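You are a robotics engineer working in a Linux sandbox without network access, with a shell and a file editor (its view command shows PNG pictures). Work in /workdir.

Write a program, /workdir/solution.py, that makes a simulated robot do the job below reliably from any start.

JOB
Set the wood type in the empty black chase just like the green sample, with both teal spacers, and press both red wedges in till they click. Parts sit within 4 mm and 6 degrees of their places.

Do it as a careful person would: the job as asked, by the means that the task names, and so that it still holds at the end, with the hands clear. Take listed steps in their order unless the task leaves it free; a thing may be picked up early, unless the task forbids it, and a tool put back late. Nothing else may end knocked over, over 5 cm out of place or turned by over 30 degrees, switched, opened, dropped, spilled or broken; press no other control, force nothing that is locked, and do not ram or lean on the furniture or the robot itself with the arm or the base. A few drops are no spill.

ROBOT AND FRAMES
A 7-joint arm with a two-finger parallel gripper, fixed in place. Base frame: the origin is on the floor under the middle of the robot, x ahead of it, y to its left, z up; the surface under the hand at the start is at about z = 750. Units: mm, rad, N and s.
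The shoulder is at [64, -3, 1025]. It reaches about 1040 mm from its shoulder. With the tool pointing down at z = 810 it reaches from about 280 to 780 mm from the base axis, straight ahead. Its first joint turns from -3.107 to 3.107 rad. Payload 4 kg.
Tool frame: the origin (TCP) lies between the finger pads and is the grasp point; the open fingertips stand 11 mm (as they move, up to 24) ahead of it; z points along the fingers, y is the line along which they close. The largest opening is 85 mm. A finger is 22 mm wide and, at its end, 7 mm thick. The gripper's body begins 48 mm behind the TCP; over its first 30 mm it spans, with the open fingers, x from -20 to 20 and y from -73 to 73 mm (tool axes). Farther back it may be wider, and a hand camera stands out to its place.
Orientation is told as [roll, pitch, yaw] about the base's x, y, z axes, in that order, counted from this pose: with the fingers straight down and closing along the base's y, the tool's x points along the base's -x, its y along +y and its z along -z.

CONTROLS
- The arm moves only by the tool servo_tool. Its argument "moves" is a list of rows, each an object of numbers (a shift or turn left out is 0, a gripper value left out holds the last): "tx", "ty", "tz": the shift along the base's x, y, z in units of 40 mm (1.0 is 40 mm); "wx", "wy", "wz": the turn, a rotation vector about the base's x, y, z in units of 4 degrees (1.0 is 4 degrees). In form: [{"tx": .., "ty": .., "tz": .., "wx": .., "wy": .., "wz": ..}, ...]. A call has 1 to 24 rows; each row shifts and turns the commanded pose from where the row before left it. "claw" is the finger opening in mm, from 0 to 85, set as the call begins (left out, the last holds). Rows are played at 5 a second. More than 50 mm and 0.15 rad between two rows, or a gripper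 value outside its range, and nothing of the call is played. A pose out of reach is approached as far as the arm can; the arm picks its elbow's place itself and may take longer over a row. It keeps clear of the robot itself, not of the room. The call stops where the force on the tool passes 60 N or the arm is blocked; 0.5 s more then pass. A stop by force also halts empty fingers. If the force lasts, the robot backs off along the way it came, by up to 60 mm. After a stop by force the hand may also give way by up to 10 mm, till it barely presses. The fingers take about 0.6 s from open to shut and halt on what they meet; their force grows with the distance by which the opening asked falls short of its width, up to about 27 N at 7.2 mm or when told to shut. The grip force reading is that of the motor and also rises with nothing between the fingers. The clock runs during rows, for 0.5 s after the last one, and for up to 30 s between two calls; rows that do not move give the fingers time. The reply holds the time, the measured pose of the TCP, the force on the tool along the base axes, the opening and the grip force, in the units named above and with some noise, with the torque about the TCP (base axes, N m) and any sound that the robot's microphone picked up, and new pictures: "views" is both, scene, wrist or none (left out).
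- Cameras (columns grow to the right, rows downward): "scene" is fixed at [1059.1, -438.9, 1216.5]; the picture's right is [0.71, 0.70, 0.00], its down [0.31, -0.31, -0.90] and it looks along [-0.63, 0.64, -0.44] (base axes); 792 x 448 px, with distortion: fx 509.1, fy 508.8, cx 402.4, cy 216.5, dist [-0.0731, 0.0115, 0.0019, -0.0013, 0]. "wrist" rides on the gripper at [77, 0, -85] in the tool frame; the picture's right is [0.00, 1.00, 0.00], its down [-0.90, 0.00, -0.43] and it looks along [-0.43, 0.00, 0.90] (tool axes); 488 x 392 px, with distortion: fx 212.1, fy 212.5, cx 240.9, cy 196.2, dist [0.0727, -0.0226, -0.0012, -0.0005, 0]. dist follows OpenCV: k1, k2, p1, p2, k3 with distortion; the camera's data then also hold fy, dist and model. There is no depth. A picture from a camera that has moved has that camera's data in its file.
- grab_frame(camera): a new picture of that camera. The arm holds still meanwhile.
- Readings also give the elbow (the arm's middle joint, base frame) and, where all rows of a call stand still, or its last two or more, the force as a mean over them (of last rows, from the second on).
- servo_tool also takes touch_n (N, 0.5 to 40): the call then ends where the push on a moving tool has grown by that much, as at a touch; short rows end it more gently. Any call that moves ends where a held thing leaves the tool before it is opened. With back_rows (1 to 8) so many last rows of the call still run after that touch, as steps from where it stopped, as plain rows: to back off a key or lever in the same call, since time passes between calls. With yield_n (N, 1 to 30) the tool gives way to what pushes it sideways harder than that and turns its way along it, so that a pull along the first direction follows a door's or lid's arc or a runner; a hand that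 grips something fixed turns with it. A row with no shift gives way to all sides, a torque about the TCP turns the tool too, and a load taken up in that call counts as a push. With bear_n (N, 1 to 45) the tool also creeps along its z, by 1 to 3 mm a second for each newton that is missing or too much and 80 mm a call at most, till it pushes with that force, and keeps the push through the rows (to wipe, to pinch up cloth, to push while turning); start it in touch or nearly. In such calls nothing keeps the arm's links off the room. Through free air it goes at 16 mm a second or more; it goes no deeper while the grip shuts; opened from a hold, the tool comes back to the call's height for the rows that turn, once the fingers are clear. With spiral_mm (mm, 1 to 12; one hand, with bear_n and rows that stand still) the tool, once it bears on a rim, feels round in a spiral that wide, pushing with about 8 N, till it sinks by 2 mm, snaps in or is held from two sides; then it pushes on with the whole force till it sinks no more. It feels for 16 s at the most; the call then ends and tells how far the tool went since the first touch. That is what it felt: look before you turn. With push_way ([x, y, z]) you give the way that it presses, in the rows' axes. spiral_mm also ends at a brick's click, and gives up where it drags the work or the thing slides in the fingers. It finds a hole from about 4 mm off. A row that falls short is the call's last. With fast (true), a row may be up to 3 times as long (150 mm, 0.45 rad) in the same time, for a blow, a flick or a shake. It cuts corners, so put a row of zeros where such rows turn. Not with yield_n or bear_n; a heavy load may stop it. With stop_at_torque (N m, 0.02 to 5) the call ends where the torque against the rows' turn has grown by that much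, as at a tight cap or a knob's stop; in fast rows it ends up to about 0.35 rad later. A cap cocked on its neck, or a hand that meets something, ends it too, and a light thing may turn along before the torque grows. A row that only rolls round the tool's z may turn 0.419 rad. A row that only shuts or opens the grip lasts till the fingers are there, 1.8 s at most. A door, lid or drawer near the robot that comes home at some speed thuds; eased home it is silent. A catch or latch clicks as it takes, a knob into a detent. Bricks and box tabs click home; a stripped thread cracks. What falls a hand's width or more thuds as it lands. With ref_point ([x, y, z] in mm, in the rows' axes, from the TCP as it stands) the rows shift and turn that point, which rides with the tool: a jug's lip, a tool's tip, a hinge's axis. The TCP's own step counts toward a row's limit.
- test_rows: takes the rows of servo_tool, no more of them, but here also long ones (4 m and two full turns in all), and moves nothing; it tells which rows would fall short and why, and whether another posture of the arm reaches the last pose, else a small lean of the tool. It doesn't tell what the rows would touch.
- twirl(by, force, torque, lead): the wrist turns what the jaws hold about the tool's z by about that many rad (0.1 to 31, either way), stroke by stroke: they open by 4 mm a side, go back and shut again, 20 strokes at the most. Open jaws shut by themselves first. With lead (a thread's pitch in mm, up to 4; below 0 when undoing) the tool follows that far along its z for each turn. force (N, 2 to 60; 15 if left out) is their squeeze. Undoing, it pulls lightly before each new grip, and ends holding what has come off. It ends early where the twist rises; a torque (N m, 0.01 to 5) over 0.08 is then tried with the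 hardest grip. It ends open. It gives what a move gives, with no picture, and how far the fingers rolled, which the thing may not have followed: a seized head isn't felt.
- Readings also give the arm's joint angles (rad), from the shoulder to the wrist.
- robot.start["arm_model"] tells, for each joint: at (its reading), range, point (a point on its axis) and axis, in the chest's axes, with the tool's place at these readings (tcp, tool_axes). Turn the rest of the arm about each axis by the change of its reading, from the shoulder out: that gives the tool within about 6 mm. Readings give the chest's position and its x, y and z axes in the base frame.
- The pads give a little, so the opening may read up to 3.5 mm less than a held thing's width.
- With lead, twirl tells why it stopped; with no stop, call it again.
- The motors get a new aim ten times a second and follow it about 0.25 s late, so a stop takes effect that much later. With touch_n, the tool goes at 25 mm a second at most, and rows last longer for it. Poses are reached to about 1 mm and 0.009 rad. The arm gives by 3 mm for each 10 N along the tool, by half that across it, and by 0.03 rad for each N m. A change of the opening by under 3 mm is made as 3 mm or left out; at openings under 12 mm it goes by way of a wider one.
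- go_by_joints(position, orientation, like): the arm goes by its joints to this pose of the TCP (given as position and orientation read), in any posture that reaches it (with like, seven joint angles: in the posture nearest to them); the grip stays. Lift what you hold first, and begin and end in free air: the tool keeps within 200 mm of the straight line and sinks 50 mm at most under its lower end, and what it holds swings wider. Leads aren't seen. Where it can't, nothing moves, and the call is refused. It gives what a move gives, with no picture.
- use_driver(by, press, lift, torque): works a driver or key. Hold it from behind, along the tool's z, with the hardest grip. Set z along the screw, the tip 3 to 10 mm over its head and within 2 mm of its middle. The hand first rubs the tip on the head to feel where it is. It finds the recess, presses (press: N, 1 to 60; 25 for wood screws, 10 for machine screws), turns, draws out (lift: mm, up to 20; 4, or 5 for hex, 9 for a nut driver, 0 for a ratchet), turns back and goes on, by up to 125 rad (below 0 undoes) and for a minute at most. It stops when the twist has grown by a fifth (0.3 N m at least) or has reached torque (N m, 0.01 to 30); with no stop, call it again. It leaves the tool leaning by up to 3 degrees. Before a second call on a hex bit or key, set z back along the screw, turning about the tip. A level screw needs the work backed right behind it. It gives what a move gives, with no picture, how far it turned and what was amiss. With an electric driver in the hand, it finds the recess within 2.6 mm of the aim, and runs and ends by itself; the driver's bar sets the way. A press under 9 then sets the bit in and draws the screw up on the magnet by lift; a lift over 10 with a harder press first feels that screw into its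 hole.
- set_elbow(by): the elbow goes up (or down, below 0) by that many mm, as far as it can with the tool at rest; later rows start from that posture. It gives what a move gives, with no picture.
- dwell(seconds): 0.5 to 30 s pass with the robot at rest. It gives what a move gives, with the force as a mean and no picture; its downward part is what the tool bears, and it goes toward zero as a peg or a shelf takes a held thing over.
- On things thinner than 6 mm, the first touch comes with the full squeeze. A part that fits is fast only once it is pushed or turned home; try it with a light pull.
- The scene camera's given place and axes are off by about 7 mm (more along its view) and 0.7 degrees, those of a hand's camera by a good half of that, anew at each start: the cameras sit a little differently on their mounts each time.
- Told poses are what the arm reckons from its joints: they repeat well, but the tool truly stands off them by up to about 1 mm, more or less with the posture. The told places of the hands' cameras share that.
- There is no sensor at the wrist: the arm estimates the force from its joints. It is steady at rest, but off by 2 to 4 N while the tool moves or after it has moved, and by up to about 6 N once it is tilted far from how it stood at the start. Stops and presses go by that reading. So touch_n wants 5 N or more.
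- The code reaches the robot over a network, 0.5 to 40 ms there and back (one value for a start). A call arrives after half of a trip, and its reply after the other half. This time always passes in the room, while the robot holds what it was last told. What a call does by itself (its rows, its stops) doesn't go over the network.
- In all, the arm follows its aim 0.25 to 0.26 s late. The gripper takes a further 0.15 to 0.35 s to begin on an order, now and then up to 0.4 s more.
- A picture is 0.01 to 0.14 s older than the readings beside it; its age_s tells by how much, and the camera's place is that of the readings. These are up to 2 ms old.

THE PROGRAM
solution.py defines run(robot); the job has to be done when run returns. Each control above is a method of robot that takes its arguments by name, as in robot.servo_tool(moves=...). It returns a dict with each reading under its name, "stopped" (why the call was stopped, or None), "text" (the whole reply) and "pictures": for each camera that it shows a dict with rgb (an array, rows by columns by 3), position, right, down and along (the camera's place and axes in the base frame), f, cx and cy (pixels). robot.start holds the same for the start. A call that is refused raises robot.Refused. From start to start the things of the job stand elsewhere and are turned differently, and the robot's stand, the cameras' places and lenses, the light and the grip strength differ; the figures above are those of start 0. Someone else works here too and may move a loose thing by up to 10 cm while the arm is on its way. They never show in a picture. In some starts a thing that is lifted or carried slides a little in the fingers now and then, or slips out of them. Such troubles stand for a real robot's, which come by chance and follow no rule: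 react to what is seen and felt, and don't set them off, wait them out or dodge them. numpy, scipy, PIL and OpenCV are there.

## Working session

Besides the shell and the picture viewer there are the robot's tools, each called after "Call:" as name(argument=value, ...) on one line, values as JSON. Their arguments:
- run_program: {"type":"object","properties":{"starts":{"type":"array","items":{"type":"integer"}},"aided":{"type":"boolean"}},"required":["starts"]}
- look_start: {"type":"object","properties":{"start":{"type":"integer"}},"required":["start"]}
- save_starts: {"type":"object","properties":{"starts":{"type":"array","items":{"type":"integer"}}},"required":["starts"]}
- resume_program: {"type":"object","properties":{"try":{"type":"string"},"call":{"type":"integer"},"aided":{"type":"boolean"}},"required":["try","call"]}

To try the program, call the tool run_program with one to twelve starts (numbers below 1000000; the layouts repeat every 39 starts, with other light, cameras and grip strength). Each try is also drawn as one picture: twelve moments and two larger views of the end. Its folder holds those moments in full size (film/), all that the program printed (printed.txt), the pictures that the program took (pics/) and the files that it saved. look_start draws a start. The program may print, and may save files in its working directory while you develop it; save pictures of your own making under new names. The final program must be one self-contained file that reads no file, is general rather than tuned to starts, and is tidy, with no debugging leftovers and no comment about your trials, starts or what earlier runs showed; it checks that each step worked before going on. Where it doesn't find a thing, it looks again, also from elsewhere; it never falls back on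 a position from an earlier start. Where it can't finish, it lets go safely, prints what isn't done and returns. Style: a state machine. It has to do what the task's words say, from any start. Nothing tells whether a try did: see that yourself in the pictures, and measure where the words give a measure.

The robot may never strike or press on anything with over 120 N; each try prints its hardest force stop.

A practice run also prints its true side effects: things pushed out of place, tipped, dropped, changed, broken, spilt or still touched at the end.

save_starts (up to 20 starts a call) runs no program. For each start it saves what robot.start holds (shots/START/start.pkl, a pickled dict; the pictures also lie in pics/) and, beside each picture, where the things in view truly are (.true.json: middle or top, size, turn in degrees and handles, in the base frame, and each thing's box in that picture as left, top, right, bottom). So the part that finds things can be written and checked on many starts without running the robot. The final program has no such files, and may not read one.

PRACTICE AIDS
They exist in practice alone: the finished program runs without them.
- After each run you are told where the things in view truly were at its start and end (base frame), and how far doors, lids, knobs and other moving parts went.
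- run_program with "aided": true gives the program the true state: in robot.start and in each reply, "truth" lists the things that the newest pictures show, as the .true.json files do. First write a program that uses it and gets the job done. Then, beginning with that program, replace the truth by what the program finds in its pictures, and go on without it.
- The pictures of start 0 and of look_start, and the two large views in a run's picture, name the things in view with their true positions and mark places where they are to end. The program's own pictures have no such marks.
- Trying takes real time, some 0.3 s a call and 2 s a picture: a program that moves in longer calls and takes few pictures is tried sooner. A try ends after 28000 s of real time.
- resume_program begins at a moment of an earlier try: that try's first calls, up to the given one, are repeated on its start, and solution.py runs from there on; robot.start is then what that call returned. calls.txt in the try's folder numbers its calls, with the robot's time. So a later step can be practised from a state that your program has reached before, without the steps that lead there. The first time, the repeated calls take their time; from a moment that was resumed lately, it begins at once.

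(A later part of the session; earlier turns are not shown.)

```bash
cd /workdir && cat src/f_find.py src/g_plan.py
```

```text
# ---------------------------------------------------------------- finding things

def paint(colours, name):
    """Which of the colours are of the named paint."""
    hue, depth, _ = np.moveaxis(cv2.cvtColor(colours.clip(0, 255) / 255, cv2.COLOR_RGB2HSV), -1, 0)
    middle, width, least, most = PAINTS[name]
    return (np.abs((hue - middle + 180) % 360 - 180) <= width) & (depth >= least) & (depth <= most)


def likeness(view, shape, pose, blockers=()):
    """From 0 to 1, how well the picture's colours match the upper faces of a shape at this pose."""
    shares, tones = [], {}
    for name, normal, points in shape.swatches:
        if pose[2, :3] @ normal > 0.6:
            points = carry(pose, points)
            points = points[view.sees(points, [(shape, pose), *blockers])]
            if len(points) >= 6:
                colours = view.colours(points)
                tones.setdefault(name, colours[0, :, 0])
                shares.append(paint(colours, name).mean())
    for dark, light in (("ink", "wood"), ("iron", "steel")):
        if dark in tones and light in tones:
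            shares.append((1.15 * tones[dark][:, None] < tones[light]).mean() ** 2)
    return min(shares, default=0.0)


def silhouette(view, shape, pose, blockers=()):
    """Up to 1, how well a shape of one vivid paint fills its outline in the picture and no more."""
    if shape.paint not in ("red", "teal"):
        return 1.0
    eye = carry(inv(pose), view.eye)
    rays = shape.points - eye
    aside = unit(np.cross(shape.ways, rays)) * 3.0 * norm(rays, axis=1)[:, None] / view.focal[0]
    probes = np.vstack([shape.points + aside, shape.points - aside])
    enter, leave = shape.solids[0].crossing(probes, probes - eye, 0)
    seen = view.sees(carry(pose, probes), blockers)
    inside, outside = seen & (enter < leave), seen & (enter >= leave)
    if min(inside.sum(), outside.sum()) < 5:
        return 0.5
    painted = paint(view.colours(carry(pose, probes)), shape.paint)[0]
    return painted[inside].mean() - painted[outside].mean()


def streak(view, pose):
    """How plainly the picture shows the light streak in the wood, left of an upright N's middle."""
    stripes = carry(pose, grid([-5.0, -2.3, 0.4], np.arange(13.5, 20), [SHOULDER]))
    return np.log(view.colours(stripes).reshape(3, -1).mean(1) + 1) @ [-1, 2, -1]


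def support(view, shape, pose, blockers):
    """The share of the shape's visible edges that the picture shows."""
    return fit(shape, pose, [view], [0.7] * 3 + [0.002] * 3, blockers, (1.5, 1.2)).support


def scan(view, shape, points, ways, centre, half, count):
    """Yield (score, place, yaw) where a pattern of edges shows best, level with the centre."""
    angles = np.arctan2(ways[:, 1], ways[:, 0])
    radius = norm(points[:, :2], axis=1).max()
    step = 2.0 if shape.radius < 50 else 3.5
    cells, colours, field = view.flat(*centre.round(1), half, step)
    gate = norm(field, axis=2) > 0.1
    if shape.paint in ("red", "teal", "green"):
        gate &= cv2.blur(paint(colours, shape.paint) * 1.0, (5, 5)) > 0.15
    field = (field[..., 0] + 1j * field[..., 1]) * gate
    if np.abs(field).sum() < 15:
        return
    size = [fft.next_fast_len(len(field) + int(radius / step))] * 2
    spectrum = fft.fft2(field.astype(np.complex64), size)
    yaws = np.linspace(0, 2 * np.pi, int(np.pi * radius / step) + 1, endpoint=False)
    scores = np.zeros(yaws.shape + field.shape, np.float32)
    for yaw, score in zip(yaws, scores):
        kernel = np.zeros(size, np.complex64)
        places = np.rint(carry(spin(z=yaw), points)[:, :2] / step).astype(int)
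        np.add.at(kernel, tuple(-places.T), -np.exp(-2j * (angles + yaw)) / len(points))
        score[:] = fft.ifft2(spectrum * fft.fft2(kernel)).real[:len(field), :len(field)]
    best = scores.max(0)
    for _ in range(count):
        i, j = np.unravel_index(best.argmax(), best.shape)
        if best[i, j] > 0.1:
            yield best[i, j], cells[i, j], yaws[scores[:, i, j].argmax()]
        best[norm(cells - cells[i, j], axis=2) < 0.8 * radius] = 0


def sightings(view, shape, up, doubt):
    """Yield (worth, pose) for what looks like this shape on the table, with that axis up."""
    rest = resting(shape, up)
    points, ways = carry(rest, shape.points), shape.ways @ rest[:3, :3].T
    height = points[:, 2].max()
    top = (points[:, 2] > height - 2.5) & (np.abs(ways[:, 2]) < 0.3)
    centre, half = np.r_[view.eye[:2], TABLE + height], min(290, round(1.2 * (view.eye[2] - TABLE)))
    for score, place, yaw in scan(view, shape, points[top], ways[top], centre, half, 14):
        rivals = []
        for start in (shift(*place[:2], TABLE) @ spin(z=yaw + more) @ rest for more in (0, np.pi)):
            if score > 0.2 and likeness(view, shape, start) > 0.3:
                found = fit(shape, start, [view], doubt, reaches=(3, 2, 1.2))
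                rivals.append((found.support * likeness(view, shape, found.pose), found.pose))
        if rivals:
            quality, pose = max(rivals, key=lambda rival: rival[0])
            yield np.sqrt(score) * quality, pose


def guesses(view, shape, faces, centre, half):
    """Yield stacks of poses, each along one line of sight, for a thing that may lie anyhow."""
    leans = [size * turn(way * UP)[:, 0] for size, count in ((0, 1), (0.3, 6), (0.6, 12))
             for way in np.arange(count) * 2 * np.pi / count]
    eye = (view.eye[2] - centre[2]) * UP
    for up, lean in product(faces, leans):
        rest = spin(*lean) @ frame(rotation=resting(shape, up)[:3, :3]) @ frame(-shape.middle)
        points = carry(rest, shape.points)
        if np.ptp(points[:, 2]) > np.abs(up) @ shape.size + 35:
            continue
        seen = ~shape.solids[0].hides(shape.points, carry(inv(rest), eye), -0.05)
        points, ahead = (eye + (spots - eye) / (1 - spots[:, 2:] / eye[2])
                         for spots in (points, carry(rest, shape.points + shape.ways)))
        ways = ahead - points
        seen &= norm(ways, axis=1) > 0.4
        for _, place, yaw in scan(view, shape, points[seen], ways[seen], centre, half, 3):
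            sight = unit(view.eye - place)
            pose = frame(place, turn(turn_onto(UP, sight))) @ spin(z=yaw) @ rest
            lifts = TABLE - shape.outline(pose)[:, 2].min() + np.arange(-3, 36, 2.5)
            yield twist(np.outer(lifts, np.r_[sight / sight[2], 0, 0, 0])) @ pose


def agreement(views, shape, poses, blockers=()):
    """For each of a stack of like poses, the share of the shape's edges that the views show."""
    pose = poses[len(poses) // 2]
    total = np.zeros(len(poses))
    for view in views:
        seen = np.flatnonzero(view.sees(carry(pose, shape.points), [(shape, pose), *blockers]))
        chosen = seen[::len(seen) // 100 + 1]
        total += edge_score(view, shape, poses, chosen) * np.sqrt(len(seen)) / max(len(chosen), 30)
    return total / len(views) / np.sqrt(len(shape.points))


def search(shape, pose, views, doubt, blockers=(), axes=None, tries=3000):
    """Like fit, for a pose that may be off by all of its doubt."""
    axes = frame(carry(pose, shape.middle)) if axes is None else axes
    seen = [np.flatnonzero(view.sees(carry(pose, shape.points), [(shape, pose), *blockers]))
            for view in views]
    seen = [chosen[::len(chosen) // 100 + 1] for chosen in seen]
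    dice = np.random.default_rng(0)
    steps = np.vstack([np.zeros(6), dice.uniform(-1, 1, (tries, 6)) * doubt])
    for scale in (0.2, 0.08, 0.0):
        poses = axes @ twist(steps) @ inv(axes) @ pose
        scores = np.concatenate([
            sum(edge_score(view, shape, some, chosen) for view, chosen in zip(views, seen))
            for some in np.array_split(poses, len(poses) // 2000 + 1)])
        best = np.argsort(-scores)[:12]
        steps = np.vstack([steps[best], np.repeat(steps[best], 60, axis=0)
                           + dice.normal(size=(720, 6)) * doubt * scale])
    fits = [fit(shape, start, views, doubt, blockers, anchor=pose, axes=axes)
            for start in (pose, poses[best[0]], poses[best[5]])]
    return max(fits, key=lambda found: found.support)


def calibrate(shape, pose, views, mount):
    """Correct the camera's mount from views of a thing on the table, and return its pose."""
    matches = []
    for view in views:
        if view.sees(carry(pose, shape.points)).mean() < 0.3:
            continue
        found = search(shape, pose, [view], [12, 12, 9, 0.015, 0.015, 0.06], tries=8000)
        if found.support > 0.65:
            points, normals, offset, weight = edge_matches(view, shape, found.pose, (), 1.2)
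            matches.append((view, carry(inv(found.pose), points), normals, np.sqrt(weight),
                            view.project(points) + normals * offset[:, None]))
    if len(matches) < 6:
        return None

    def misses(x):
        mount[:] = twist(x[:6])
        moved = pose @ shift(*x[6:8]) @ spin(z=x[8])
        return np.concatenate([
            ((view.project(carry(moved, points)) - spots) * normals).sum(1) * weight
            for view, points, normals, weight, spots in matches])

    x = least_squares(misses, np.zeros(9), x_scale="jac").x
    x = least_squares(misses, x, x_scale="jac", loss="cauchy", f_scale=0.7).x
    if np.median(np.abs(misses(x))) > 1.0:
        mount[:] = np.eye(4)
        return None
    return pose @ shift(*x[6:8]) @ spin(z=x[8])
# ---------------------------------------------------------------- planning

HOVER = 36.0                # a held part's foot waits this high above the table, over the chase
GRIP_DEPTHS = {"stick": 10.0, "wedge": 8.0, "block": 8.5}
DROPS = {"stick": 15.2, "wedge": 9.0}       # how far a part may slide down to the bed by itself
PLAY = 2.5                  # how far a part may lie off its planned place in the jaws

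# hold: the tool's pose in the part's frame; pick: the same before the jaws square the part up.
Grasp = namedtuple("Grasp", "cost hold pick width")
Plan = namedtuple("Plan", "cost grasp opening target final")


def grip_frames(shape, up):
    """Yield the jaws' axis, their width and a tool frame at the middle of the part's foot."""
    foot = shape.middle - up * shape.size / 2
    for axis in np.flatnonzero((up == 0) & (shape.size < 60)):
        for closing in (np.eye(3)[axis], -np.eye(3)[axis]):
            axes = np.array([np.cross(up, closing), closing, -up]).T
            yield axis, shape.size[axis], frame(foot, axes)


def plain_grasps(part, sways):
    """Yield grasps from above, leaning about the jaws' axis and, by the sways, across it."""
    up = up_axis(part.pose)
    height = np.abs(up) @ part.shape.size
    depth = min(GRIP_DEPTHS.get(part.kind, 11.5), height - 3)
    for axis, width, foot in grip_frames(part.shape, up):
        length = np.abs(foot[:3, 0]) @ part.shape.size
        best, offsets = (8, (8, 0, -8, 30, -30, 70, -70)) if length > 100 else (0, span(7.5, 1.5))
        back = shift(z=-fingertip(width))
        for share, lean, offset in product((1, 0.68), span(0.45, 0.09), offsets):
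            tips = foot @ shift(offset, 0, share * depth - height - 11 * abs(np.sin(lean)))
            tips = tips @ spin(y=lean)
            cost = (3 * abs(lean) + 6 * (1 - share)
                    + 0.5 * abs(offset - best - 8 * np.sin(lean)) / length ** 0.7)
            for sway in sways:
                pick = tips @ spin(x=sway) @ back
                yield axis, Grasp(cost + 8 * abs(sway), tips @ back, pick, width)


def flip_grasps(part):
    """Yield grasps that lean half way to another face, with the axis that is up after the flip."""
    up = up_axis(part.pose)
    for _, width, foot in grip_frames(part.shape, up):
        length, height = np.abs(foot[:3, [0, 2]].T) @ part.shape.size
        for side, lean in product((1, -1), (0.87, 0.785, 0.7)):
            next_up = side * foot[:3, 0]
            if part.flips(next_up) < part.flips(up):
                along = np.clip(length / 2 - 16, 2 + 11 * np.cos(lean) - length / 2, 8)
                high = np.clip(height - 14, 2 + 11 * np.sin(lean), height / 2 + 8)
                hold = (foot @ shift(side * along, 0, -high) @ spin(y=-side * lean)
                        @ shift(z=-fingertip(width)))
                yield next_up, Grasp(0.0, hold, hold, width)


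class Planner:
    """Chooses grasps and resting places that the arm can reach and the hand has room for."""

    def __init__(self, arm, things):
        self.arm, self.things = arm, things
        self.corners = np.zeros((0, 2))     # of the area that the job's things have covered
        self.fence = None                   # that area's sides
        self.spots = None                   # bare places within it

    def extend(self, part):
        self.corners = np.vstack([self.corners, part.shape.outline(part.pose)[:, :2]])
        hull = ConvexHull(self.corners)
        self.corners, self.fence = self.corners[hull.vertices], hull.equations

    def outside(self, points):
        """How far the points lie outside the job's area, where other things may stand tall."""
        return (points[..., :2] @ self.fence[:, :2].T + self.fence[:, 2]).max(-1)

    def others(self, part):
        return [thing for thing in self.things if thing is not part and thing.pose is not None]

    def transit(self):
        """The empty hand's height on its way."""
        return max([TABLE + 105] + [thing.top + 45 for thing in self.others(None)])

    def clearance(self, part, hold, end):
        """The TCP's height at which the hand and the held part pass over all near their way."""
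        tools = [self.arm.pose, *self.arm.between(self.arm.pose, end, 24)]
        poses = [tool @ inv(hold) for tool in tools]
        way = cKDTree(np.vstack([carry(pose, part.shape.points)[:, :2] for pose in poses]))
        floor = max([TABLE + 22] + [
            thing.top + 12 for thing in self.others(part)
            if way.query(carry(thing.pose, thing.shape.points)[:, :2])[0].min() < 25])
        floor += 6 * (part.kind == "stick")
        return max(tool[2, 3] + max(floor - part.shape.outline(pose)[:, 2].min(),
                                    10 - self.headroom(tool, [self.arm.gap], part, 3.0))
                   for tool, pose in zip(tools, poses))

    def headroom(self, tool, gaps, part, margin):
        """How far the hand could sink before it nears the table or a thing other than the part."""
        points, heights = map(np.concatenate, zip(*(hand_points(round(gap)) for gap in gaps)))
        points = carry(tool, points)
        heights = np.maximum(heights, (self.outside(points) - 25).clip(0, 85))
        room = (points[:, 2] - TABLE - heights).min()
        for thing in self.others(part):
            near = points[points[:, 2] < thing.top + 25]
            near = near[norm(near[:, :2] - thing.middle[:2], axis=1) < thing.shape.radius + 5]
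            if len(near):
                local = carry(inv(thing.pose), near)
                for solid in thing.shape.bulk:
                    enter, leave = solid.crossing(local, thing.pose[2, :3], margin)
                    room = min(room, -leave[enter < leave].max(initial=-np.inf))
        return room

    def strain(self, tool):
        return max(self.arm.strain(tool), self.arm.strain(shift(z=HOVER) @ tool))

    def opening(self, part, grasp):
        """The widest opening with which the jaws get round the part, if any."""
        tool, opening = part.pose @ grasp.pick, None
        for spare, margin in ((5, 1.0), (7, 1.5), (11, 2.0), (16, 2.5)):
            if self.headroom(tool, (grasp.width + spare, grasp.width), part, margin) < 0:
                break
            opening = grasp.width + spare
        return opening

    def drop(self, part, grasp, target, plays=(0,)):
        """How high above the target the part has to be let go for the hand to stay clear."""
        gaps = grasp.width, grasp.width + 7
        return max(0, *(-self.headroom(target @ shift(play) @ grasp.hold, gaps, part, 1.0)
                        for play in plays))

    def best(self, part, options, final, greatest_drop):
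        """The cheapest workable plan among (cost, grasp, target)s."""
        best, openings = None, {}
        for cost, grasp, target in sorted(options, key=lambda option: option[0]):
            if best and best.cost < cost + 0.01:
                break
            if id(grasp) not in openings:
                strain = self.strain(part.pose @ grasp.pick)
                openings[id(grasp)] = strain, strain <= 1 and self.opening(part, grasp)
            first, opening = openings[id(grasp)]
            if not opening or (second := self.strain(target @ grasp.hold)) > 1:
                continue
            drop = self.drop(part, grasp, target, (-PLAY, PLAY) if final else (0,))
            cost += (0.5 * (first + second) + 0.03 * (grasp.width + 16 - opening)
                     + 0.15 * max(0, drop - greatest_drop + 2))
            if drop <= greatest_drop and (not best or cost < best.cost):
                best = Plan(cost, grasp, opening, target, final)
        return best

    def direct(self, part, goal):
        """A plan that takes an upright part straight to its goal."""
        across = 0 if part.kind == "wedge" else 1
        options = [(grasp.cost, grasp, target) for axis, grasp in plain_grasps(part, [0])
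                   for target in part.alike(goal) if axis == across and grasp.cost < 3]
        return self.best(part, options, True, DROPS.get(part.kind, 3.5))

    def places(self, part, up):
        """Yield (cost, pose) for free places where the part may lie with that axis up."""
        rest = resting(part.shape, up)
        taken = cKDTree(np.vstack([carry(thing.pose, thing.shape.points)[:, :2]
                                   for thing in self.others(part)]))
        room = np.minimum(taken.query(self.spots)[0], 20 - self.outside(self.spots))
        radius = norm(self.spots - self.arm.shoulder[:2], axis=1)
        cost = (np.abs(radius - 580) / 150 + norm(self.spots - part.middle[:2], axis=1) / 600
                - np.minimum(room, 110) / 30)
        for _ in range(4):
            spot, least = self.spots[cost.argmin()], cost.min()
            cost[norm(self.spots - spot, axis=1) < 50] = np.inf
            for yaw in np.arange(24) * np.pi / 12:
                pose = shift(*spot, TABLE) @ spin(z=yaw) @ rest
                outline = carry(pose, part.shape.points)[:, :2]
                if taken.query(outline)[0].min() > 18 and self.outside(outline).max() < 5:
                    yield least, pose

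    def strike(self, point):
        """Give up the spots round a point."""
        self.spots = self.spots[norm(self.spots - point[:2], axis=1) > 45]

    def flip(self, part):
        """A plan that turns a part onto another face."""
        return self.best(part, [(cost, grasp, target) for up, grasp in flip_grasps(part)
                                for cost, target in self.places(part, up)], False, 0.5)

    def put_down(self, part, grasp):
        """A plan that takes the part, as it lies in the jaws, to a free place on the table."""
        plans = [Plan(cost + self.strain(target @ grasp.hold) + self.drop(part, grasp, target),
                      grasp, None, target, False)
                 for cost, target in self.places(part, up_axis(part.pose))]
        return min(plans, key=lambda plan: plan.cost, default=None)

    def restage(self, part, goal):
        """A plan that moves a part to a place from which the next step can be taken."""
        places, start = list(self.places(part, up_axis(part.pose))), part.pose
        grasps = sorted((grasp for _, grasp in plain_grasps(part, span(0.36, 0.12))),
                        key=lambda grasp: grasp.cost)
        grasps = list(islice((grasp for grasp in grasps if self.strain(start @ grasp.pick) <= 1
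                              and self.opening(part, grasp)), 60))
        plan = None
        for _ in range(12):
            plan = self.best(part, [(cost + grasp.cost, grasp, target) for grasp in grasps
                                    for cost, target in places], False, 0.5) or plan
            if plan is None:
                break
            part.pose = plan.target
            onward = self.next_step(part, goal)
            part.pose = start
            if onward:
                break
            places = [place for place in places if place[1] is not plan.target]
        return plan

    def way_out(self, part):
        """The level direction that takes a part farthest from what stands about as high as it."""
        high = cKDTree(np.vstack([self.corners] + [
            carry(thing.pose, thing.shape.points)[:, :2]
            for thing in self.others(part) if thing.top > part.top - 12]))
        outline = carry(part.pose, part.shape.points)[:, :2]
        return max((turn(way * UP)[:, 0] for way in span(np.pi, np.pi / 12)),
                   key=lambda way: high.query(outline + 15 * way[:2])[0].clip(0, 30).mean())

    def next_step(self, part, goal):
        return self.flip(part) if part.flips(up_axis(part.pose)) else self.direct(part, goal)
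```

```bash
cd /workdir && cat src/h_eyes.py
```

```text
# ---------------------------------------------------------------- looking

# How far a pose may be off: three shifts and three turns.
ON_TABLE = [4, 4, 1.5, 0.03, 0.03, 0.1]
NEARBY = [7, 7, 3, 0.1, 0.1, 0.15]
SLIGHT = [2, 2, 2, 0.04, 0.04, 0.04]
IN_CHASE = [3, 3, 0.5, 0.02, 0.01, 0.07]
FLAT = [3, 3, 0.15, 0.001, 0.001, 0.05]
IN_JAWS = [1, 1, 0.7, 0.01, 0.02, 0.01]

# Azimuth in degrees and distance from the shoulder of the camera's stops, for two rounds.
SURVEYS = ([(azimuth, 700) for azimuth in range(-10, 81, 18)]
           + [(azimuth, 480) for azimuth in range(86, 0, -28)],
           [(azimuth, 590) for azimuth in range(-30, 111, 20)]
           + [(azimuth, 430) for azimuth in range(100, -13, -28)]
           + [(azimuth, 780) for azimuth in range(-18, 91, 18)])


class Eyes:
    """Takes pictures with the hand camera and keeps the things' poses up to date."""

    def __init__(self, arm, planner, chase):
        self.arm, self.planner, self.chase = arm, planner, chase
        self.things = planner.things
        self.mount = np.eye(4)

    def snap(self):
        view = View(self.arm.picture(), self.arm.gap + 5 * self.arm.holding, self.mount)
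        dbg_snap(self, view)  #DBG
        return view

    def visit(self, tool):
        self.arm.travel(tool, self.planner.transit(), claw=85.0)
        self.arm.lift_elbow()
        return self.snap()

    def survey(self, stops):
        views = []
        for azimuth, radius in stops:
            way = turn([0, 0, np.radians(azimuth)])[:, 0]
            eye = np.r_[(self.arm.shoulder + radius * way)[:2], TABLE + 285]
            tool = self.arm.compose(eye, 0.4 * np.cross(way, UP), 0) @ frame(-CAMERA[:3, 3])
            views.append(self.visit(self.arm.raised(tool, self.planner.transit())))
        return views

    def look(self, point, height=190, aside=(0, 0), roll=None):
        """A picture of a point, with the camera that high above the table and so far aside.

        Where the arm cannot hold the camera there, it looks from higher and nearer the robot.
        """
        now = self.arm.decompose(self.arm.pose)[2]
        rolls = span(2.1, 0.7) if roll is None else [roll]
        inward = unit((self.arm.shoulder - point)[:2])
        for back in range(0, 251, 25):
            eye = np.r_[point[:2] + aside + back * inward, TABLE + height + back]
            options = []
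            for outward, across, roll in product(span(0.6, 0.2), span(0.4, 0.2), rolls):
                lean = turn([0, 0, self.arm.azimuth(eye)]) @ [across, -outward, 0]
                tool = self.arm.compose(eye, lean, roll) @ frame(-CAMERA[:3, 3])
                x, y, z = carry(inv(tool @ CAMERA), point)
                off = np.hypot(x, y + 0.25 * z) / max(z, 1)
                if off < 0.45:
                    options.append((4 * off ** 2 + 0.5 * norm(lean) + 0.15 * abs(roll - now), tool))
            for _, tool in sorted(options, key=lambda option: option[0]):
                if self.arm.strain(tool) < 0.7 and self.planner.headroom(tool, [85], None, 5) > 20:
                    if back: dbg('look back', back)  #DBG
                    return self.visit(tool)
        raise Trouble("there is no place to look from")

    def circle(self, thing):
        """Pictures of a thing's place from above and from three sides."""
        point, height = thing.middle, 165 + 1.2 * thing.shape.radius
        ways = self.arm.azimuth(point) + np.radians([-60, 180, 60])
        return [self.look(point, height + 25)] + [
            self.look(point, height, 0.52 * height * turn(way * UP)[:2, 0]) for way in ways]

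    def blockers(self, thing, pose):
        middle = carry(pose, thing.shape.middle)
        return [other.body for other in self.planner.others(thing)
                if norm(other.middle - middle) < 25 + other.shape.radius + thing.shape.radius]

    def spot(self, views, wanted, least=0.42, ups=None):
        """Search the pictures for things on the table, and return those that are found."""
        kinds = {(thing.kind, tuple(up)) for thing in wanted for up in ups or [thing.up]}
        seen = [(worth, kind, pose) for view in views for kind, up in sorted(kinds)
                for worth, pose in sightings(view, SHAPES[kind], np.array(up), ON_TABLE)]
        found = []
        for worth, kind, pose in sorted(seen, key=lambda sighting: -sighting[0]):
            middle = carry(pose, SHAPES[kind].middle)
            there = [thing for thing in self.things
                     if thing.pose is not None and thing.covers(middle, 6)]
            rivals = [thing for thing in there or wanted
                      if thing.kind == kind and thing in wanted and thing not in found]
            if rivals and worth > least:
                thing = min(rivals, key=lambda rival: 0 if rival.pose is None
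                            else norm(rival.middle - middle))
                dbg('spot', kind, worth, middle, None if thing.pose is None else norm(middle - thing.middle))  #DBG
                self.put(thing, levelled(thing.shape, pose, TABLE))
                found.append(thing)
        return found

    def put(self, thing, pose):
        """Note a thing's pose; what is set in the chase goes with the chase."""
        if thing.spacer and up_axis(pose)[2] < 0:
            pose = about_middle(thing.shape, pose, np.eye(3)[0])
        thing.pose, thing.up = pose, up_axis(pose)
        if thing.kind != "sample":
            self.planner.extend(thing)
        for other in self.things:
            if thing is self.chase and other.seat is not None:
                other.pose = pose @ other.seat

    def measure(self, thing, pose, views, doubt, proud=0.0):
        """A fit near the pose expected, flat on the floor unless the pictures speak against it."""
        shape, blockers = thing.shape, self.blockers(thing, pose)
        floor = TABLE + BED * self.over_chase(carry(pose, shape.middle), 0) + proud
        free = search(shape, pose, views, doubt, blockers)
        flat = fit(shape, levelled(shape, free.pose, floor), views, FLAT, blockers,
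                   reaches=(4, 3, 2, 1.5, 1.2))
        found = flat if flat.support > free.support - (0.07 if blockers else 0.2) else free
        worst = min(support(view, shape, found.pose, blockers) for view in views)
        colour = max(likeness(view, shape, found.pose, blockers) for view in views)
        dbg('measure', thing.kind, len(views), 'flat' if found is flat else 'FREE', 'sup', flat.support, free.support, found.count, 'worst', worst, 'col', colour, 'd', dbg_diff(pose, found.pose))  #DBG
        return found if found.support > 0.58 and worst > 0.45 and colour > 0.55 else None

    def over_chase(self, point, margin):
        return self.chase.covers(np.r_[point[:2], TABLE + BED], margin)

    def confirm(self, thing, views, doubt=NEARBY, pose=None):
        """Whether the pictures show the thing about where it was, or near the pose given."""
        found = self.measure(thing, thing.pose if pose is None else pose, views, doubt)
        if found:
            self.put(thing, found.pose)
        return bool(found)

    def settle_ends(self, part, views):
        """Decide between the part's pose and the turned one that looks much like it."""
        turned = about_middle(part.shape, part.pose, np.eye(3)[0 if part.kind == "wedge" else 2])
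        if part.kind == "N":
            dbg('streak', streak(views[0], part.pose), streak(views[0], turned))  #DBG
            self.put(part, max(part.pose, turned, key=lambda pose: streak(views[0], pose)))
            return
        fits = [self.measure(part, pose, views, SLIGHT) for pose in (part.pose, turned)]
        dbg('ends', part.kind, [f and (round(float(f.support), 3), f.count) for f in fits])  #DBG
        if any(fits):
            self.put(part, max(filter(None, fits), key=lambda found: found.support).pose)

    def chase_in(self, views, pose=None, least=0.55):
        """Whether the pictures show the chase about where it was, or near the pose given."""
        start = levelled(self.chase.shape, self.chase.pose if pose is None else pose, TABLE)
        blockers = [(thing.shape, thing.pose if thing.seat is None else start @ thing.seat)
                    for thing in self.planner.others(self.chase)]
        for far, turned, tries in ((2, 0.01, 300), (9, 0.07, 4000)):
            found = search(self.chase.shape, start, views, [far, far, 0.7, 0.003, 0.003, turned],
                           blockers, tries=tries)
            dbg('chase', found.support, found.count, dbg_diff(self.chase.pose, found.pose))  #DBG
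            if found.support > least and found.count > 40:
                self.put(self.chase, found.pose)
                return True
        return False

    def across_chase(self, point, way):
        """A slanting picture of a point of the chase, from its near side or that far round."""
        aside = 100 * self.chase.pose[:3, 1]
        aside *= -1 if aside @ (self.chase.middle - self.arm.shoulder) > 0 else 1
        return self.look(point, 195, (turn(way * UP) @ aside)[:2])

    def find_chase(self):
        """Find the chase where it was, or else near there; returns a picture from its side."""
        chase, rails = self.chase, copy.copy(self.chase.shape)
        rails.swatches = rails.swatches[:1]         # type may hide the bed
        view = self.across_chase(chase.middle, 0)
        if self.chase_in([view], least=0.76):
            return view
        view = self.look(chase.middle, 310)
        worth, pose = max((seen for seen in sightings(view, rails, UP, ON_TABLE)
                           if norm(seen[1][:3, 3] - chase.middle) < 170),
                          key=lambda seen: seen[0], default=(0, None))
        dbg('refind', worth, worth and dbg_diff(chase.pose, pose))  #DBG
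        if worth > 0.3:
            self.chase_in([view], pose @ spin(z=np.pi * (pose[:3, 0] @ chase.pose[:3, 0] < 0)))
        view = self.across_chase(chase.middle, 0.3)
        if not self.chase_in([view]):
            raise Trouble("the chase is not to be seen")
        return view

    def in_hand(self, part, view):
        """The held part's pose: about as it was gripped, unless the picture shows it has slid."""
        axes = frame(part.middle, view.tool[:3, :3])
        lever = max(1, part.shape.radius / 35)
        doubt = np.array(IN_JAWS) / [1, 1, 1, 1, lever, 1]
        rivals = []
        for sink, along, across, pitch in product((0, 3, 6, 10), (0, -2.5, 2.5), (-1, 1.5),
                                                  (0, -0.12, 0.12)):
            slide = twist([along, across, 0, 0, pitch / lever, 0])
            slide = shift(z=-sink) @ axes @ slide @ inv(axes)
            found = fit(part.shape, slide @ part.pose, [view], doubt, reaches=(3.5, 2, 1.5, 1.2),
                        axes=axes)
            slide = untwist(inv(axes) @ found.pose @ inv(part.pose) @ axes)
            cost = 0.015 * norm(slide[:3]) + 0.8 * lever * abs(slide[4])
            worth = found.support + silhouette(view, part.shape, found.pose) / 2
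            rivals.append((worth - cost, found))
        found = max(rivals, key=lambda rival: rival[0])[1]
        dbg('in_hand', part.kind, found.support, silhouette(view, part.shape, found.pose), found.count, untwist(inv(axes) @ found.pose @ inv(part.pose) @ axes) * [1, 1, 1, 57.3, 57.3, 57.3])  #DBG
        return found.pose if found.support > 0.5 else None

    def hunt(self, part, views):
        """Search round its last place for a part that may lie on any face, tilted or on others."""
        shape, centre = part.shape, np.r_[part.middle[:2], TABLE + 20]
        known = [thing for thing in self.planner.others(part)
                 if norm(thing.middle - centre) < 150 + thing.shape.radius]
        fresh = [view.without([thing.body for thing in known]) for view in views]
        rough, fine = [], []
        for poses in guesses(fresh[0], shape, part.faces, centre, 100 + round(shape.radius)):
            scores = agreement(fresh, shape, poses)
            pose = poses[scores.argmax()]
            if not any(thing.covers(carry(pose, shape.middle), 0) for thing in known
                       if thing is not self.chase):
                rough.append((scores.max() * (0.5 + likeness(views[0], shape, pose)), pose))
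        levers = np.sqrt(shape.size @ shape.size - shape.size ** 2) / 2
        doubt = np.r_[4, 4, 4, np.minimum(0.2, 12 / levers)]
        for _, pose in sorted(rough, key=lambda guess: -guess[0])[:12]:
            blockers = self.blockers(part, pose)
            found = search(shape, pose, fresh, doubt, blockers, pose @ frame(shape.middle), 2000)
            looks = np.median([likeness(view, shape, found.pose, blockers)
                               * silhouette(view, shape, found.pose, blockers) for view in views])
            worth = agreement(fresh, shape, found.pose[None], blockers)[0] * found.support * looks
            dbg(' hunt', _, 'worth', worth, 'sup', found.support, 'looks', looks, carry(found.pose, shape.middle), up_axis(found.pose), np.degrees(tilt(found.pose)), np.degrees(heading(found.pose)))  #DBG
            fine.append((worth, found.pose))
        worth, pose = max(fine, key=lambda guess: guess[0], default=(0, None))
        return worth > 0.09 and self.confirm(part, views, SLIGHT, pose)

    def read_row(self, sample, views):
        """The kinds of type in the sample from left to right, or None if they cannot be read."""
        places = {}
        for kind in [*GLYPHS, "block"]:
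            shape = SHAPES[kind]
            poses = sample.pose @ twist(grid(span(END - 8, 0.7), BACK - DEPTH / 2 + span(2, 1),
                                             [BED], [0], [0], [0]))
            top = np.flatnonzero(shape.points[:, 2] == shape.points[:, 2].max())[::2]
            scores = np.max([edge_score(view, shape, poses, top) for view in views], axis=0)
            ranked = [poses[index] for index in np.argsort(-scores)[:400:4]]
            pose = next((pose for pose in ranked
                         if max(likeness(view, shape, pose) for view in views) > 0.8), None)
            if pose is None:
                return None
            places[kind] = (inv(sample.pose) @ pose)[0, 3]
        row = sorted(places, key=places.get)
        dbg('row', {k: round(v, 1) for k, v in places.items()})  #DBG
        gaps = [places[b] - places[a] - (SHAPES[a].size[0] + SHAPES[b].size[0]) / 2
                for a, b in zip(row, row[1:])]
        return row if np.abs(gaps).max() < 5 else None

    def bare(self, views, spots):
        """Those of the spots round which the pictures show nothing but the table."""
        votes = np.zeros(len(spots))
        ring = grid(span(24, 4), span(24, 4), [0])
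        points = np.insert(spots, 2, TABLE, axis=1)[:, None] + ring
        for view in views:
            pixels = view.project(points)
            seen = view.look_up(view.clear, pixels).all(1)
            plain = paint(view.look_up(view.image, pixels), "table").mean(1) > 0.97
            votes += seen * np.where(plain, 1, -0.5)
        return spots[votes > 0]
```

```bash
cd /workdir && cat src/i_job.py
```

```text
# ---------------------------------------------------------------- the job

TRIES = 20                  # searches and grasps that one part may take


class Job:
    """The state machine: each state does one step, checks it and returns the next state."""

    def __init__(self, robot):
        self.arm = Arm(robot)
        self.chase, self.sample = Thing("chase"), Thing("sample")
        self.parts = [Thing(kind) for kind in [*GLYPHS, "block", "stick", "wedge", "wedge"]]
        self.planner = Planner(self.arm, [self.chase, self.sample, *self.parts])
        self.eyes = Eyes(self.arm, self.planner, self.chase)
        self.row = None             # the type and the block, from left to right
        self.calibrated = False
        self.views = []
        self.part = self.plan = self.hold = None
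        self.clicked = set()
        self.unsure = False         # whether what is in the chase needs another look
        self.surveys = self.troubles = self.fumbles = 0

    def run(self):
        state = self.wake
        while state:
            dbg('==', state.__name__, self.part and self.part.kind)  #DBG
            try:
                state = state()
            except (Trouble, self.arm.robot.Refused, ValueError, cv2.error) as trouble:
                print(f"{state.__name__}: {trouble}")
                dbg('TROUBLE', trouble, '' if isinstance(trouble, Trouble) else __import__('traceback').format_exc())  #DBG
                self.troubles += 1
                if state == self.finish:
                    break
                state = self.recover if self.troubles < 40 else self.finish
        left = [f"set the {part.kind}" for part in self.loose()]
        left += ["press a wedge home"] * (2 - len(self.clicked))
        print("Not done: " + ", ".join(left) + "." if left else "Done.")

    def loose(self):
        return [part for part in self.parts if part.seat is None]

    # ---- getting to know the table

    def wake(self):
        dbg('joints', self.arm.joints, self.arm.pose[:3, 3], self.arm.decompose(self.arm.pose)[2])  #DBG
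        self.arm.unwind()
        dbg('joints', self.arm.joints, self.arm.pose[:3, 3], self.arm.decompose(self.arm.pose)[2])  #DBG
        return self.survey

    def survey(self):
        self.surveys += 1
        if self.surveys > 7:
            return self.finish
        self.views = self.eyes.survey(SURVEYS[(self.surveys - 1) % 2])
        return self.take_stock if self.calibrated else self.calibrate

    def calibrate(self):
        """Find out from the chase how the camera sits on the hand."""
        self.chase.pose = None
        if not self.eyes.spot(self.views, [self.chase], 0.35):
            return self.survey
        middle = self.chase.middle
        outward = unit((middle - self.arm.shoulder)[:2])
        views = [self.eyes.look(middle, 230, turn([0, 0, way])[:2, :2] @ outward * 70, roll)
                 for way, roll in ((0, -2), (2.5, -1.2), (0, 0), (np.pi, 0), (-2.5, 1.2), (0, 2))]
        pose = calibrate(self.chase.shape, levelled(self.chase.shape, self.chase.pose, TABLE),
                         views + self.views, self.eyes.mount)
        if pose is None:
            return self.survey
        dbg('mount', untwist(self.eyes.mount) * [1, 1, 1, 57.3, 57.3, 57.3], untwist(pose) * [1, 1, 1, 57.3, 57.3, 57.3])  #DBG
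        self.eyes.put(self.chase, pose)
        self.calibrated = True
        return self.take_stock

    def take_stock(self):
        if self.sample.pose is None:
            self.eyes.spot(self.views, [self.sample], 0.25)
        if self.sample.pose is None:
            return self.survey
        found = self.eyes.spot(self.views, self.loose())
        if self.part in self.loose() and self.part not in found:
            self.eyes.spot(self.views, [self.part], 0.3, self.part.faces)
        if any(part.pose is None for part in self.parts):
            return self.survey
        if not self.row:
            spots = grid(*(np.arange(low, high, 15.0) for low, high in zip(
                self.planner.corners.min(0), self.planner.corners.max(0))))
            inside = self.planner.outside(spots) < -15
            self.planner.spots = self.eyes.bare(self.views, spots[inside])
        return self.choose if self.row else self.read_sample

    def read_sample(self):
        """Read the order of the type from the sample, and give each part its goal."""
        inward = unit((self.arm.shoulder - self.sample.middle)[:2])
        views = [self.eyes.look(carry(self.sample.pose, [x, 0, RIM]), 210 + 20 * self.surveys,
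                                inward * 30) for x in (-65, 65)]
        found = search(self.sample.shape, self.sample.pose, views, [8, 8, 1, 0.005, 0.005, 0.05])
        self.eyes.put(self.sample, found.pose)
        kinds = self.eyes.read_row(self.sample, views)
        if not kinds:
            self.sample.pose = None
            return self.survey
        parts = {part.kind: part for part in self.parts}
        self.row, edge = [parts[kind] for kind in kinds], -END
        for part in self.row:
            part.goal = shift(edge + 0.12 + part.shape.size[0] / 2, BACK - DEPTH / 2, BED)
            edge += 0.12 + part.shape.size[0]
        parts["stick"].goal = shift(0, BACK - DEPTH - 0.2 - SHAPES["stick"].size[1] / 2, BED)
        for wedge, x in zip(self.parts[-2:], POCKETS):
            wedge.goal = shift(x, FRONT + 0.9 + wedge.shape.size[1] / 2, BED)
        self.parts = self.row + self.parts[-3:]
        if STICK_ONLY: self.parts = [parts['stick']] + [p for p in self.parts if p.kind != 'stick']  #DBG
        return self.choose

    # ---- finding one part

    def choose(self):
        """Take the parts in their order, but first clear the chase of any that lie astray in it."""
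        loose = self.loose()
        astray = [part for part in loose if self.eyes.over_chase(part.middle, 8)]
        if self.unsure and not astray:
            return self.review
        if not loose:
            return self.press
        if STICK_ONLY and loose[0].kind != 'stick': return self.finish  #DBG
        self.part = astray[-1] if astray else loose[0]
        return self.locate

    def locate(self):
        part = self.part
        if self.eyes.over_chase(part.middle, 8):
            return self.seek
        if part.kind in GLYPHS and part.flips(part.up):
            self.views = self.eyes.circle(part)
        else:
            height = part.top - TABLE + 155 + 0.6 * part.shape.radius
            self.views = [self.eyes.look(part.middle, height)]
        if not self.eyes.confirm(part, self.views) or tilt(part.pose) > 0.15:
            return self.seek
        self.eyes.spot(self.views[:1], [other for other in self.loose() if other is not part], 0.55)
        if part.kind == "wedge":
            self.views += [self.eyes.look(part.middle, 150, part.pose[:2, 0] * side)
                           for side in (-90, 90)]
            if not self.eyes.confirm(part, self.views):
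                return self.seek
        return self.plan_step

    def seek(self):
        """The part does not lie as expected: look round that place, then all over the table."""
        part = self.part
        part.tries += 1
        if part.tries > TRIES:
            return self.finish
        centre = part.middle
        self.views = self.eyes.circle(part)
        if part is self.loose()[0] and self.seated([part], self.views):
            return self.choose
        if not self.eyes.hunt(part, self.views):
            return self.survey
        return self.seek if norm((part.middle - centre)[:2]) > 60 else self.plan_step

    def plan_step(self):
        part = self.part
        part.tries += 1
        if part.tries > TRIES:
            return self.finish
        if not part.spacer:
            self.eyes.settle_ends(part, self.views)
        goal, due = self.chase.pose @ part.goal, part is self.loose()[0]
        self.plan = due and self.planner.next_step(part, goal) or self.planner.restage(part, goal)
        if not self.plan:
            return self.nudge
        dbg('plan', self.plan.cost, self.plan.final, self.plan.opening, untwist(self.plan.grasp.pick @ DOWN) * [1, 1, 1, 57.3, 57.3, 57.3], untwist(self.plan.target) * [1, 1, 1, 57.3, 57.3, 57.3])  #DBG
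        return self.approach

    # ---- moving it

    def nudge(self):
        """The jaws cannot get round the part: draw it clear with the shut fingertips on its top."""
        part = self.part
        spot = np.r_[part.middle[:2], part.top + fingertip(0)]
        tool = min((self.arm.compose(spot, np.zeros(3), roll) for roll in span(2.1, 0.35)),
                   key=lambda tool: self.planner.strain(tool)
                   - min(self.planner.headroom(tool, [0], part, 1.0), 10) / 10)
        self.arm.travel(shift(z=20) @ tool, self.planner.transit(), claw=0.0)
        if self.arm.feel(shift(z=-10) @ tool):
            self.arm.feel(shift(*16 * self.planner.way_out(part) - UP) @ self.arm.pose, push=15.0)
        dbg('nudge', self.planner.way_out(part), dbg_diff(tool, self.arm.pose), self.arm.force)  #DBG
        self.arm.rise(self.planner.transit())
        self.unsure = True
        return self.seek

    def approach(self):
        """Bring the open jaws over the part, and see that it is still there."""
        part = self.part
        tool = part.pose @ self.plan.grasp.pick
        self.arm.travel(self.arm.raised(tool, self.clear_of(part, tool)), self.planner.transit(),
                        claw=float(self.plan.opening))
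        self.arm.lift_elbow()
        views = self.views + [self.eyes.snap()]
        return self.grip if self.eyes.confirm(part, views, SLIGHT) else self.seek

    def clear_of(self, part, tool):
        """The height of the TCP at which fingers that were at this pose are well above the part."""
        return max(tool[2, 3] + 45, part.top + 45)

    def grip(self):
        part, grasp = self.part, self.plan.grasp
        tool = part.pose @ grasp.pick
        near = shift(*14 * part.pose[:3, :3] @ up_axis(part.pose)) @ tool
        self.arm.move(shift(z=10) @ near)
        touched = self.arm.feel(near, tool) if tilt(part.pose) > 0.15 else self.arm.feel(tool)
        if touched and self.arm.pose[2, 3] > tool[2, 3] + 1.5:
            raise Trouble(f"the fingers met something beside the {part.kind}")
        self.arm.set_gap(0)
        dbg('grip', self.arm.gap, dbg_diff(tool, self.arm.pose), self.arm.force)  #DBG
        if abs(self.arm.gap - grasp.width + 0.5) > 1.8 + 0.02 * grasp.width:
            raise Trouble(f"the jaws did not get the {part.kind}")
        self.hold, self.fumbles = grasp.hold, 0
        return self.carry

    def held(self):
        self.part.pose = self.arm.pose @ inv(self.hold)
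        return self.part.pose

    def over(self, pose, height):
        """The tool's pose with the held part over a pose, and its foot at that height."""
        return shift(z=height - self.part.shape.outline(pose)[:, 2].min()) @ pose @ self.hold

    def target(self):
        """Where the held part is to be set down."""
        if not self.plan.final:
            return self.plan.target
        return min(self.part.alike(self.chase.pose @ self.part.goal),
                   key=lambda pose: norm(pose[:3, :3] - self.plan.target[:3, :3]))

    def carry(self):
        part = self.part
        end = self.over(self.target(), TABLE + (HOVER if self.plan.final else 22))
        height = max(self.planner.clearance(part, self.hold, end), end[2, 3])
        dbg('carry at', height - self.arm.pose[2, 3], height - end[2, 3])  #DBG
        self.arm.rise(height)
        if self.arm.stopped:
            raise Trouble(f"the {part.kind} did not come up ({self.arm.stopped})")
        dbg_drop(self, self.arm.raised(end, height))  #DBG
        self.arm.travel(self.arm.raised(end, 0), height, step=25.0)
        return self.inspect

    def inspect(self):
        """See how the part lies in the jaws, and where the chase is under it."""
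        part, view = self.part, self.eyes.snap()
        self.held()
        dbg_hold(self)  #DBG
        pose = self.eyes.in_hand(part, view)
        if pose is not None:
            part.pose, self.hold = pose, inv(pose) @ self.arm.pose
        if not self.plan.final:
            return self.set_down
        if pose is None:
            raise Trouble(f"the {part.kind} is not seen in the jaws")
        if not self.eyes.chase_in([view]):
            raise Trouble("the chase is not where it was")
        return self.insert

    def set_down(self):
        part, target = self.part, self.target()
        self.arm.feel(shift(z=-1) @ target @ self.hold, step=3.0)
        dbg('set_down', dbg_diff(target, self.held()), self.arm.stopped, self.arm.force)  #DBG
        if part.shape.outline(self.held())[:, 2].min() > TABLE + 8 and self.fumbles < 3:
            self.planner.strike(part.middle)
            raise Trouble(f"the {part.kind} did not get down to the table")
        self.release()
        self.eyes.put(part, levelled(part.shape, part.pose, TABLE))
        return self.choose

    def release(self):
        self.held()
        self.hold = None
        self.arm.set_gap(self.arm.gap + 7)
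        self.arm.rise(self.clear_of(self.part, self.arm.pose))

    # ---- setting it

    def way_in(self, drop):
        """The part's poses on its way in, as offsets from its goal along the chase's axes.

        Type goes down a little off its neighbour and the back wall, and slides up to both. The
        stick and the wedges have little room lengthwise: their left end dips in first and slides
        up to its wall, which takes the right end off the rim.
        """
        part, rim, hover = self.part, RIM - BED, HOVER - BED
        if part.kind == "stick":
            high = max(drop + 1, rim + 2.5)
            return ([shift(6, -4.5, hover - 2)] + [shift(6, y, high) for y in (-4.5, 0, -2.2)]
                    + [shift(x, -2.2, high) @ spin(y=-0.095) for x in (6, -3)])
        if part.kind == "wedge":
            way = [(2.5, -3.5, hover - 2), (2.5, -3.5, rim + 5), (2.5, 0, rim + 5), (2.5, 0, rim),
                   (-0.7, 0, rim)]
            return ([shift(*step) @ spin(y=-0.16) for step in way]
                    + [shift(-0.4, 0, drop), shift(0, 0, drop)])
        before = self.row[self.row.index(part) - 1]
        aside = 2.5 if part is self.row[0] else 2.5 + max(0, before.seat[0, 3] - before.goal[0, 3])
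        way = [shift(aside, -2.5, hover)]
        if part is self.row[-1]:
            way += [shift(x, -2.5, rim + 2.5) for x in (aside, 0)]
            aside = 0.7
        return way + [shift(aside, -2.5, drop), shift(0, 0, drop)]

    def insert(self):
        part, target = self.part, self.target()
        drop = self.planner.drop(part, self.plan.grasp._replace(hold=self.hold), target)
        dbg('drop', drop)  #DBG
        if drop > DROPS.get(part.kind, 3.5) + 1.5 or self.arm.strain(target @ self.hold) > 1.2:
            raise Trouble(f"the {part.kind} lies badly in the jaws")
        goal = self.chase.pose @ part.goal
        first, *way = [goal @ step @ inv(goal) @ target @ self.hold
                       for step in self.way_in(max(drop, 1.0))]
        self.arm.move(first)
        for tool in way:
            touched = self.arm.feel(tool, step=3.0)
            dbg('leg', dbg_diff(target, self.held()), dbg_diff(tool, self.arm.pose)[:3], self.arm.stopped, self.arm.force)  #DBG
            if touched and self.arm.pose[2, 3] > max(tool[2, 3], way[-1][2, 3] + 2) + 1.5:
                raise Trouble(f"the {part.kind} met something on its way in")
        self.release()
        return self.verify

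    def misfit(self, part, pose):
        """How far the part's farthest corner is from its place at this pose, and that seat."""
        goal = part.shape.outline(part.goal)
        return min(((norm(part.shape.outline(seat) - goal, axis=1).max(), seat)
                    for seat in part.alike(inv(self.chase.pose) @ pose)), key=lambda pair: pair[0])

    def seated(self, parts, views):
        """Those of the parts that the pictures show in their places; their seats are noted."""
        if not self.eyes.chase_in(views):
            return []
        good = []
        for part in parts:
            proud = part.kind == "wedge" and part not in self.clicked
            goal = self.chase.pose @ part.goal @ shift(z=proud)
            found = self.eyes.measure(part, goal, views, IN_CHASE, proud)
            off, seat = self.misfit(part, found.pose) if found else (np.inf, None)
            dbg('seat', part.kind, off, seat is not None and dbg_diff(part.goal, seat))  #DBG
            if off < (5.6 if part.kind == "stick" else 4.3):     # the wedges will push the stick
                part.seat, part.pose = seat, self.chase.pose @ seat
                good.append(part)
        return good

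    def verify(self):
        part = self.part
        part.pose = self.target()
        self.unsure |= part not in self.row[:-1]
        return self.choose if self.seated([part], [self.eyes.snap()]) else self.seek

    def review(self):
        """Find the chase anew, and see from its sides that all that has been set is in place."""
        view = self.eyes.find_chase()
        doubtful = [part for part in self.parts if part.seat is not None]
        for way in (0, np.pi, 0.7):
            if doubtful and way:
                view = self.eyes.across_chase(doubtful[0].middle, way)
            good = self.seated(doubtful, [view]) if doubtful else []
            doubtful = [part for part in doubtful if part not in good]
        if doubtful:
            for part in self.parts[self.parts.index(doubtful[0]):]:
                part.seat = None
        self.unsure = False
        return self.finish if self.clicked and doubtful else self.choose

    # ---- locking up

    def press(self):
        """Press a wedge with the shut fingers till it clicks."""
        wedges = [wedge for wedge in self.parts[-2:]
                  if wedge not in self.clicked and wedge.presses < 3]
        if not wedges:
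            return self.finish
        wedge = wedges[0]
        wedge.presses += 1
        top = self.chase.pose @ wedge.goal @ shift(z=wedge.shape.size[2])
        tools = [top @ spin(z=yaw) @ DOWN @ spin(y=lean)
                 @ shift(z=-fingertip(0) - 11 * abs(np.sin(lean)))
                 for lean in span(0.27, 0.09) for yaw in (0, np.pi)]
        tool = min(tools, key=lambda tool: self.planner.strain(tool) + 4 * tilt(tool))
        self.arm.travel(shift(z=22) @ tool, self.planner.transit(), claw=0.0)
        self.arm.feel(shift(z=-1) @ tool)
        dbg('touch', dbg_diff(tool, self.arm.pose), self.arm.stopped, self.arm.force, self.arm.clicked)  #DBG
        for _ in range(16):
            if self.arm.clicked or self.arm.force[2] > 42:
                break
            self.arm.call([np.r_[-2 * UP, 0, 0, 0]])
            dbg('press', dbg_diff(tool, self.arm.pose), self.arm.stopped, self.arm.force, self.arm.clicked)  #DBG
        if self.arm.clicked:
            self.clicked.add(wedge)
        self.arm.rise(self.planner.transit())
        if wedge not in self.clicked:
            raise Trouble("the wedge did not click")
        return self.review if len(self.clicked) == 2 else self.press

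    # ---- when a step fails, and the end

    def recover(self):
        """Try once more with what the hand holds, then put it down; or look for what it lost."""
        part = self.part
        self.unsure = True
        self.arm.set_gap(self.arm.aim)
        if self.hold is not None:
            self.held()
            if self.arm.holding:
                self.fumbles += 1
                if self.fumbles > 1 or not self.plan.final:
                    grasp = self.plan.grasp._replace(hold=self.hold)
                    self.plan = self.planner.put_down(part, grasp) or self.plan
                return self.carry
            self.hold = None
            self.eyes.put(part, levelled(part.shape, part.pose, TABLE))
        elif self.arm.holding:
            self.arm.set_gap(min(85, self.arm.gap + 7))
        self.arm.rise(self.planner.transit())
        if not self.row:
            return self.survey
        self.eyes.find_chase()
        return self.seek if part in self.loose() else self.choose

    def finish(self):
        """Set down what the hand may hold, and draw the hand clear."""
        if self.hold is not None:
            self.arm.feel(self.over(self.held(), TABLE))
            self.release()
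        self.arm.rise(self.planner.transit())


def run(robot):
    Job(robot).run()
```

```bash
cd /workdir && cat tmp/hunt2.py; echo ----; cat tmp/show.py; echo ----; ls runs | tail -30; grep -h "^ends wedge" runs/02[234]*/debug.txt | awk '{print}' | python -c "
import sys,re
for l in sys.stdin:
    v=[float(x) for x in re.findall(r'\((0\.\d+|1\.0),',l)]
    if len(v)==2 and abs(v[0]-v[1])<0.04: print(l.strip())
"; grep -h "^ends wedge" runs/02[234]*/debug.txt | wc -l
```

```text
exec(open('/workdir/tmp/show.py').read().split("if __name__")[0])
def dbg(*a): print(' '.join(_fmt(x) for x in a))
class FakeArm: pass
def load(run,n,kind,k=0):
    d=glob.glob('/workdir/runs/'+run)[0]; S,fs=states(d)
    views=[getview(d,k) for k in range(n,n+4)]
    things=[]
    for kk,P,seat in S[n-1][4]:
        t=Thing(kk); t.pose=P; things.append(t)
    pl=Planner(None,things); eyes=Eyes(None,pl,things[0]); pl.extend(things[0])
    part=[t for t in things if t.kind==kind][k]
    return views,eyes,part
def crops(views,part,s=3,h=150):
    out=[]
    for v in views:
        u=v.project(part.middle).astype(int).clip(0,[487,391]); im=overlay(v,[part.body],s,mask=False)
        im=np.pad(im,((h,h),(h,h),(0,0))); out.append(im[u[1]*s:u[1]*s+2*h,u[0]*s:u[0]*s+2*h])
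    return out
if __name__=='__main__':
    ims=[]
    for a in sys.argv[1:]:
        run,n,kind,*k=a.split(':'); t0=time.time()
        views,eyes,part=load(run,int(n),kind,int(k[0]) if k else 0)
        print(a,part.middle); print(' ->',eyes.hunt(part,views),part.middle,'%.1f s'%(time.time()-t0))
        ims+=crops(views,part,2 if kind=='stick' else 3,240 if kind=='stick' else 150)
    tile(ims,4)
----
exec(open('/workdir/tmp/common.py').read())
def states(d):
    S=[]
    with open(d+'/states.pkl','rb') as f:
        while True:
            try: S.append(pickle.load(f))
            except EOFError: break
    fs=sorted(glob.glob(d+'/pics/*wrist.png'),key=lambda f:int(os.path.basename(f).split('_')[0]))[1:]
    return S,fs
def getview(d,n):
    S,fs=states(d); s=S[n-1]
    return View(loadpic(fs[n-1]),s[2],s[3])
if __name__=='__main__':
    d=glob.glob('/workdir/runs/'+sys.argv[1])[0]; sc=float(sys.argv[2]); ov=int(sys.argv[3])
    S,fs=states(d); ims=[]
    for n in map(int,sys.argv[4:]):
        v=getview(d,n); th=S[min(n,len(S)-1) if ov==2 else n-1][4]
        im=overlay(v,[(SHAPES[k],P) for k,P,_ in th if P is not None] if ov else [],sc if sc!=int(sc) else int(sc),mask=False)
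        cv2.putText(im,str(n),(5,20),0,.7,(0,255,255),2); ims.append(im)
    tile(ims,min(len(ims),max(1,int(1990/(488*sc)))))
----
022_start108
022_start109
022_start110
022_start111
022_start112
022_start113
023_start107
023_start110
023_start112
023_start114
023_start115
023_start116
023_start117
023_start118
023_start119
023_start120
023_start121
023_start122
024_start123
024_start124
024_start125
024_start126
024_start127
024_start128
024_start129
024_start130
024_start131
024_start132
024_start133
024_start134
ends wedge [(0.811, 397), (0.811, 397)]
ends wedge [(0.897, 477), (0.919, 396)]
ends wedge [(0.601, 707), (0.596, 703)]
ends wedge [(0.887, 672), (0.878, 699)]
ends wedge [(0.814, 397), (0.801, 396)]
183
```

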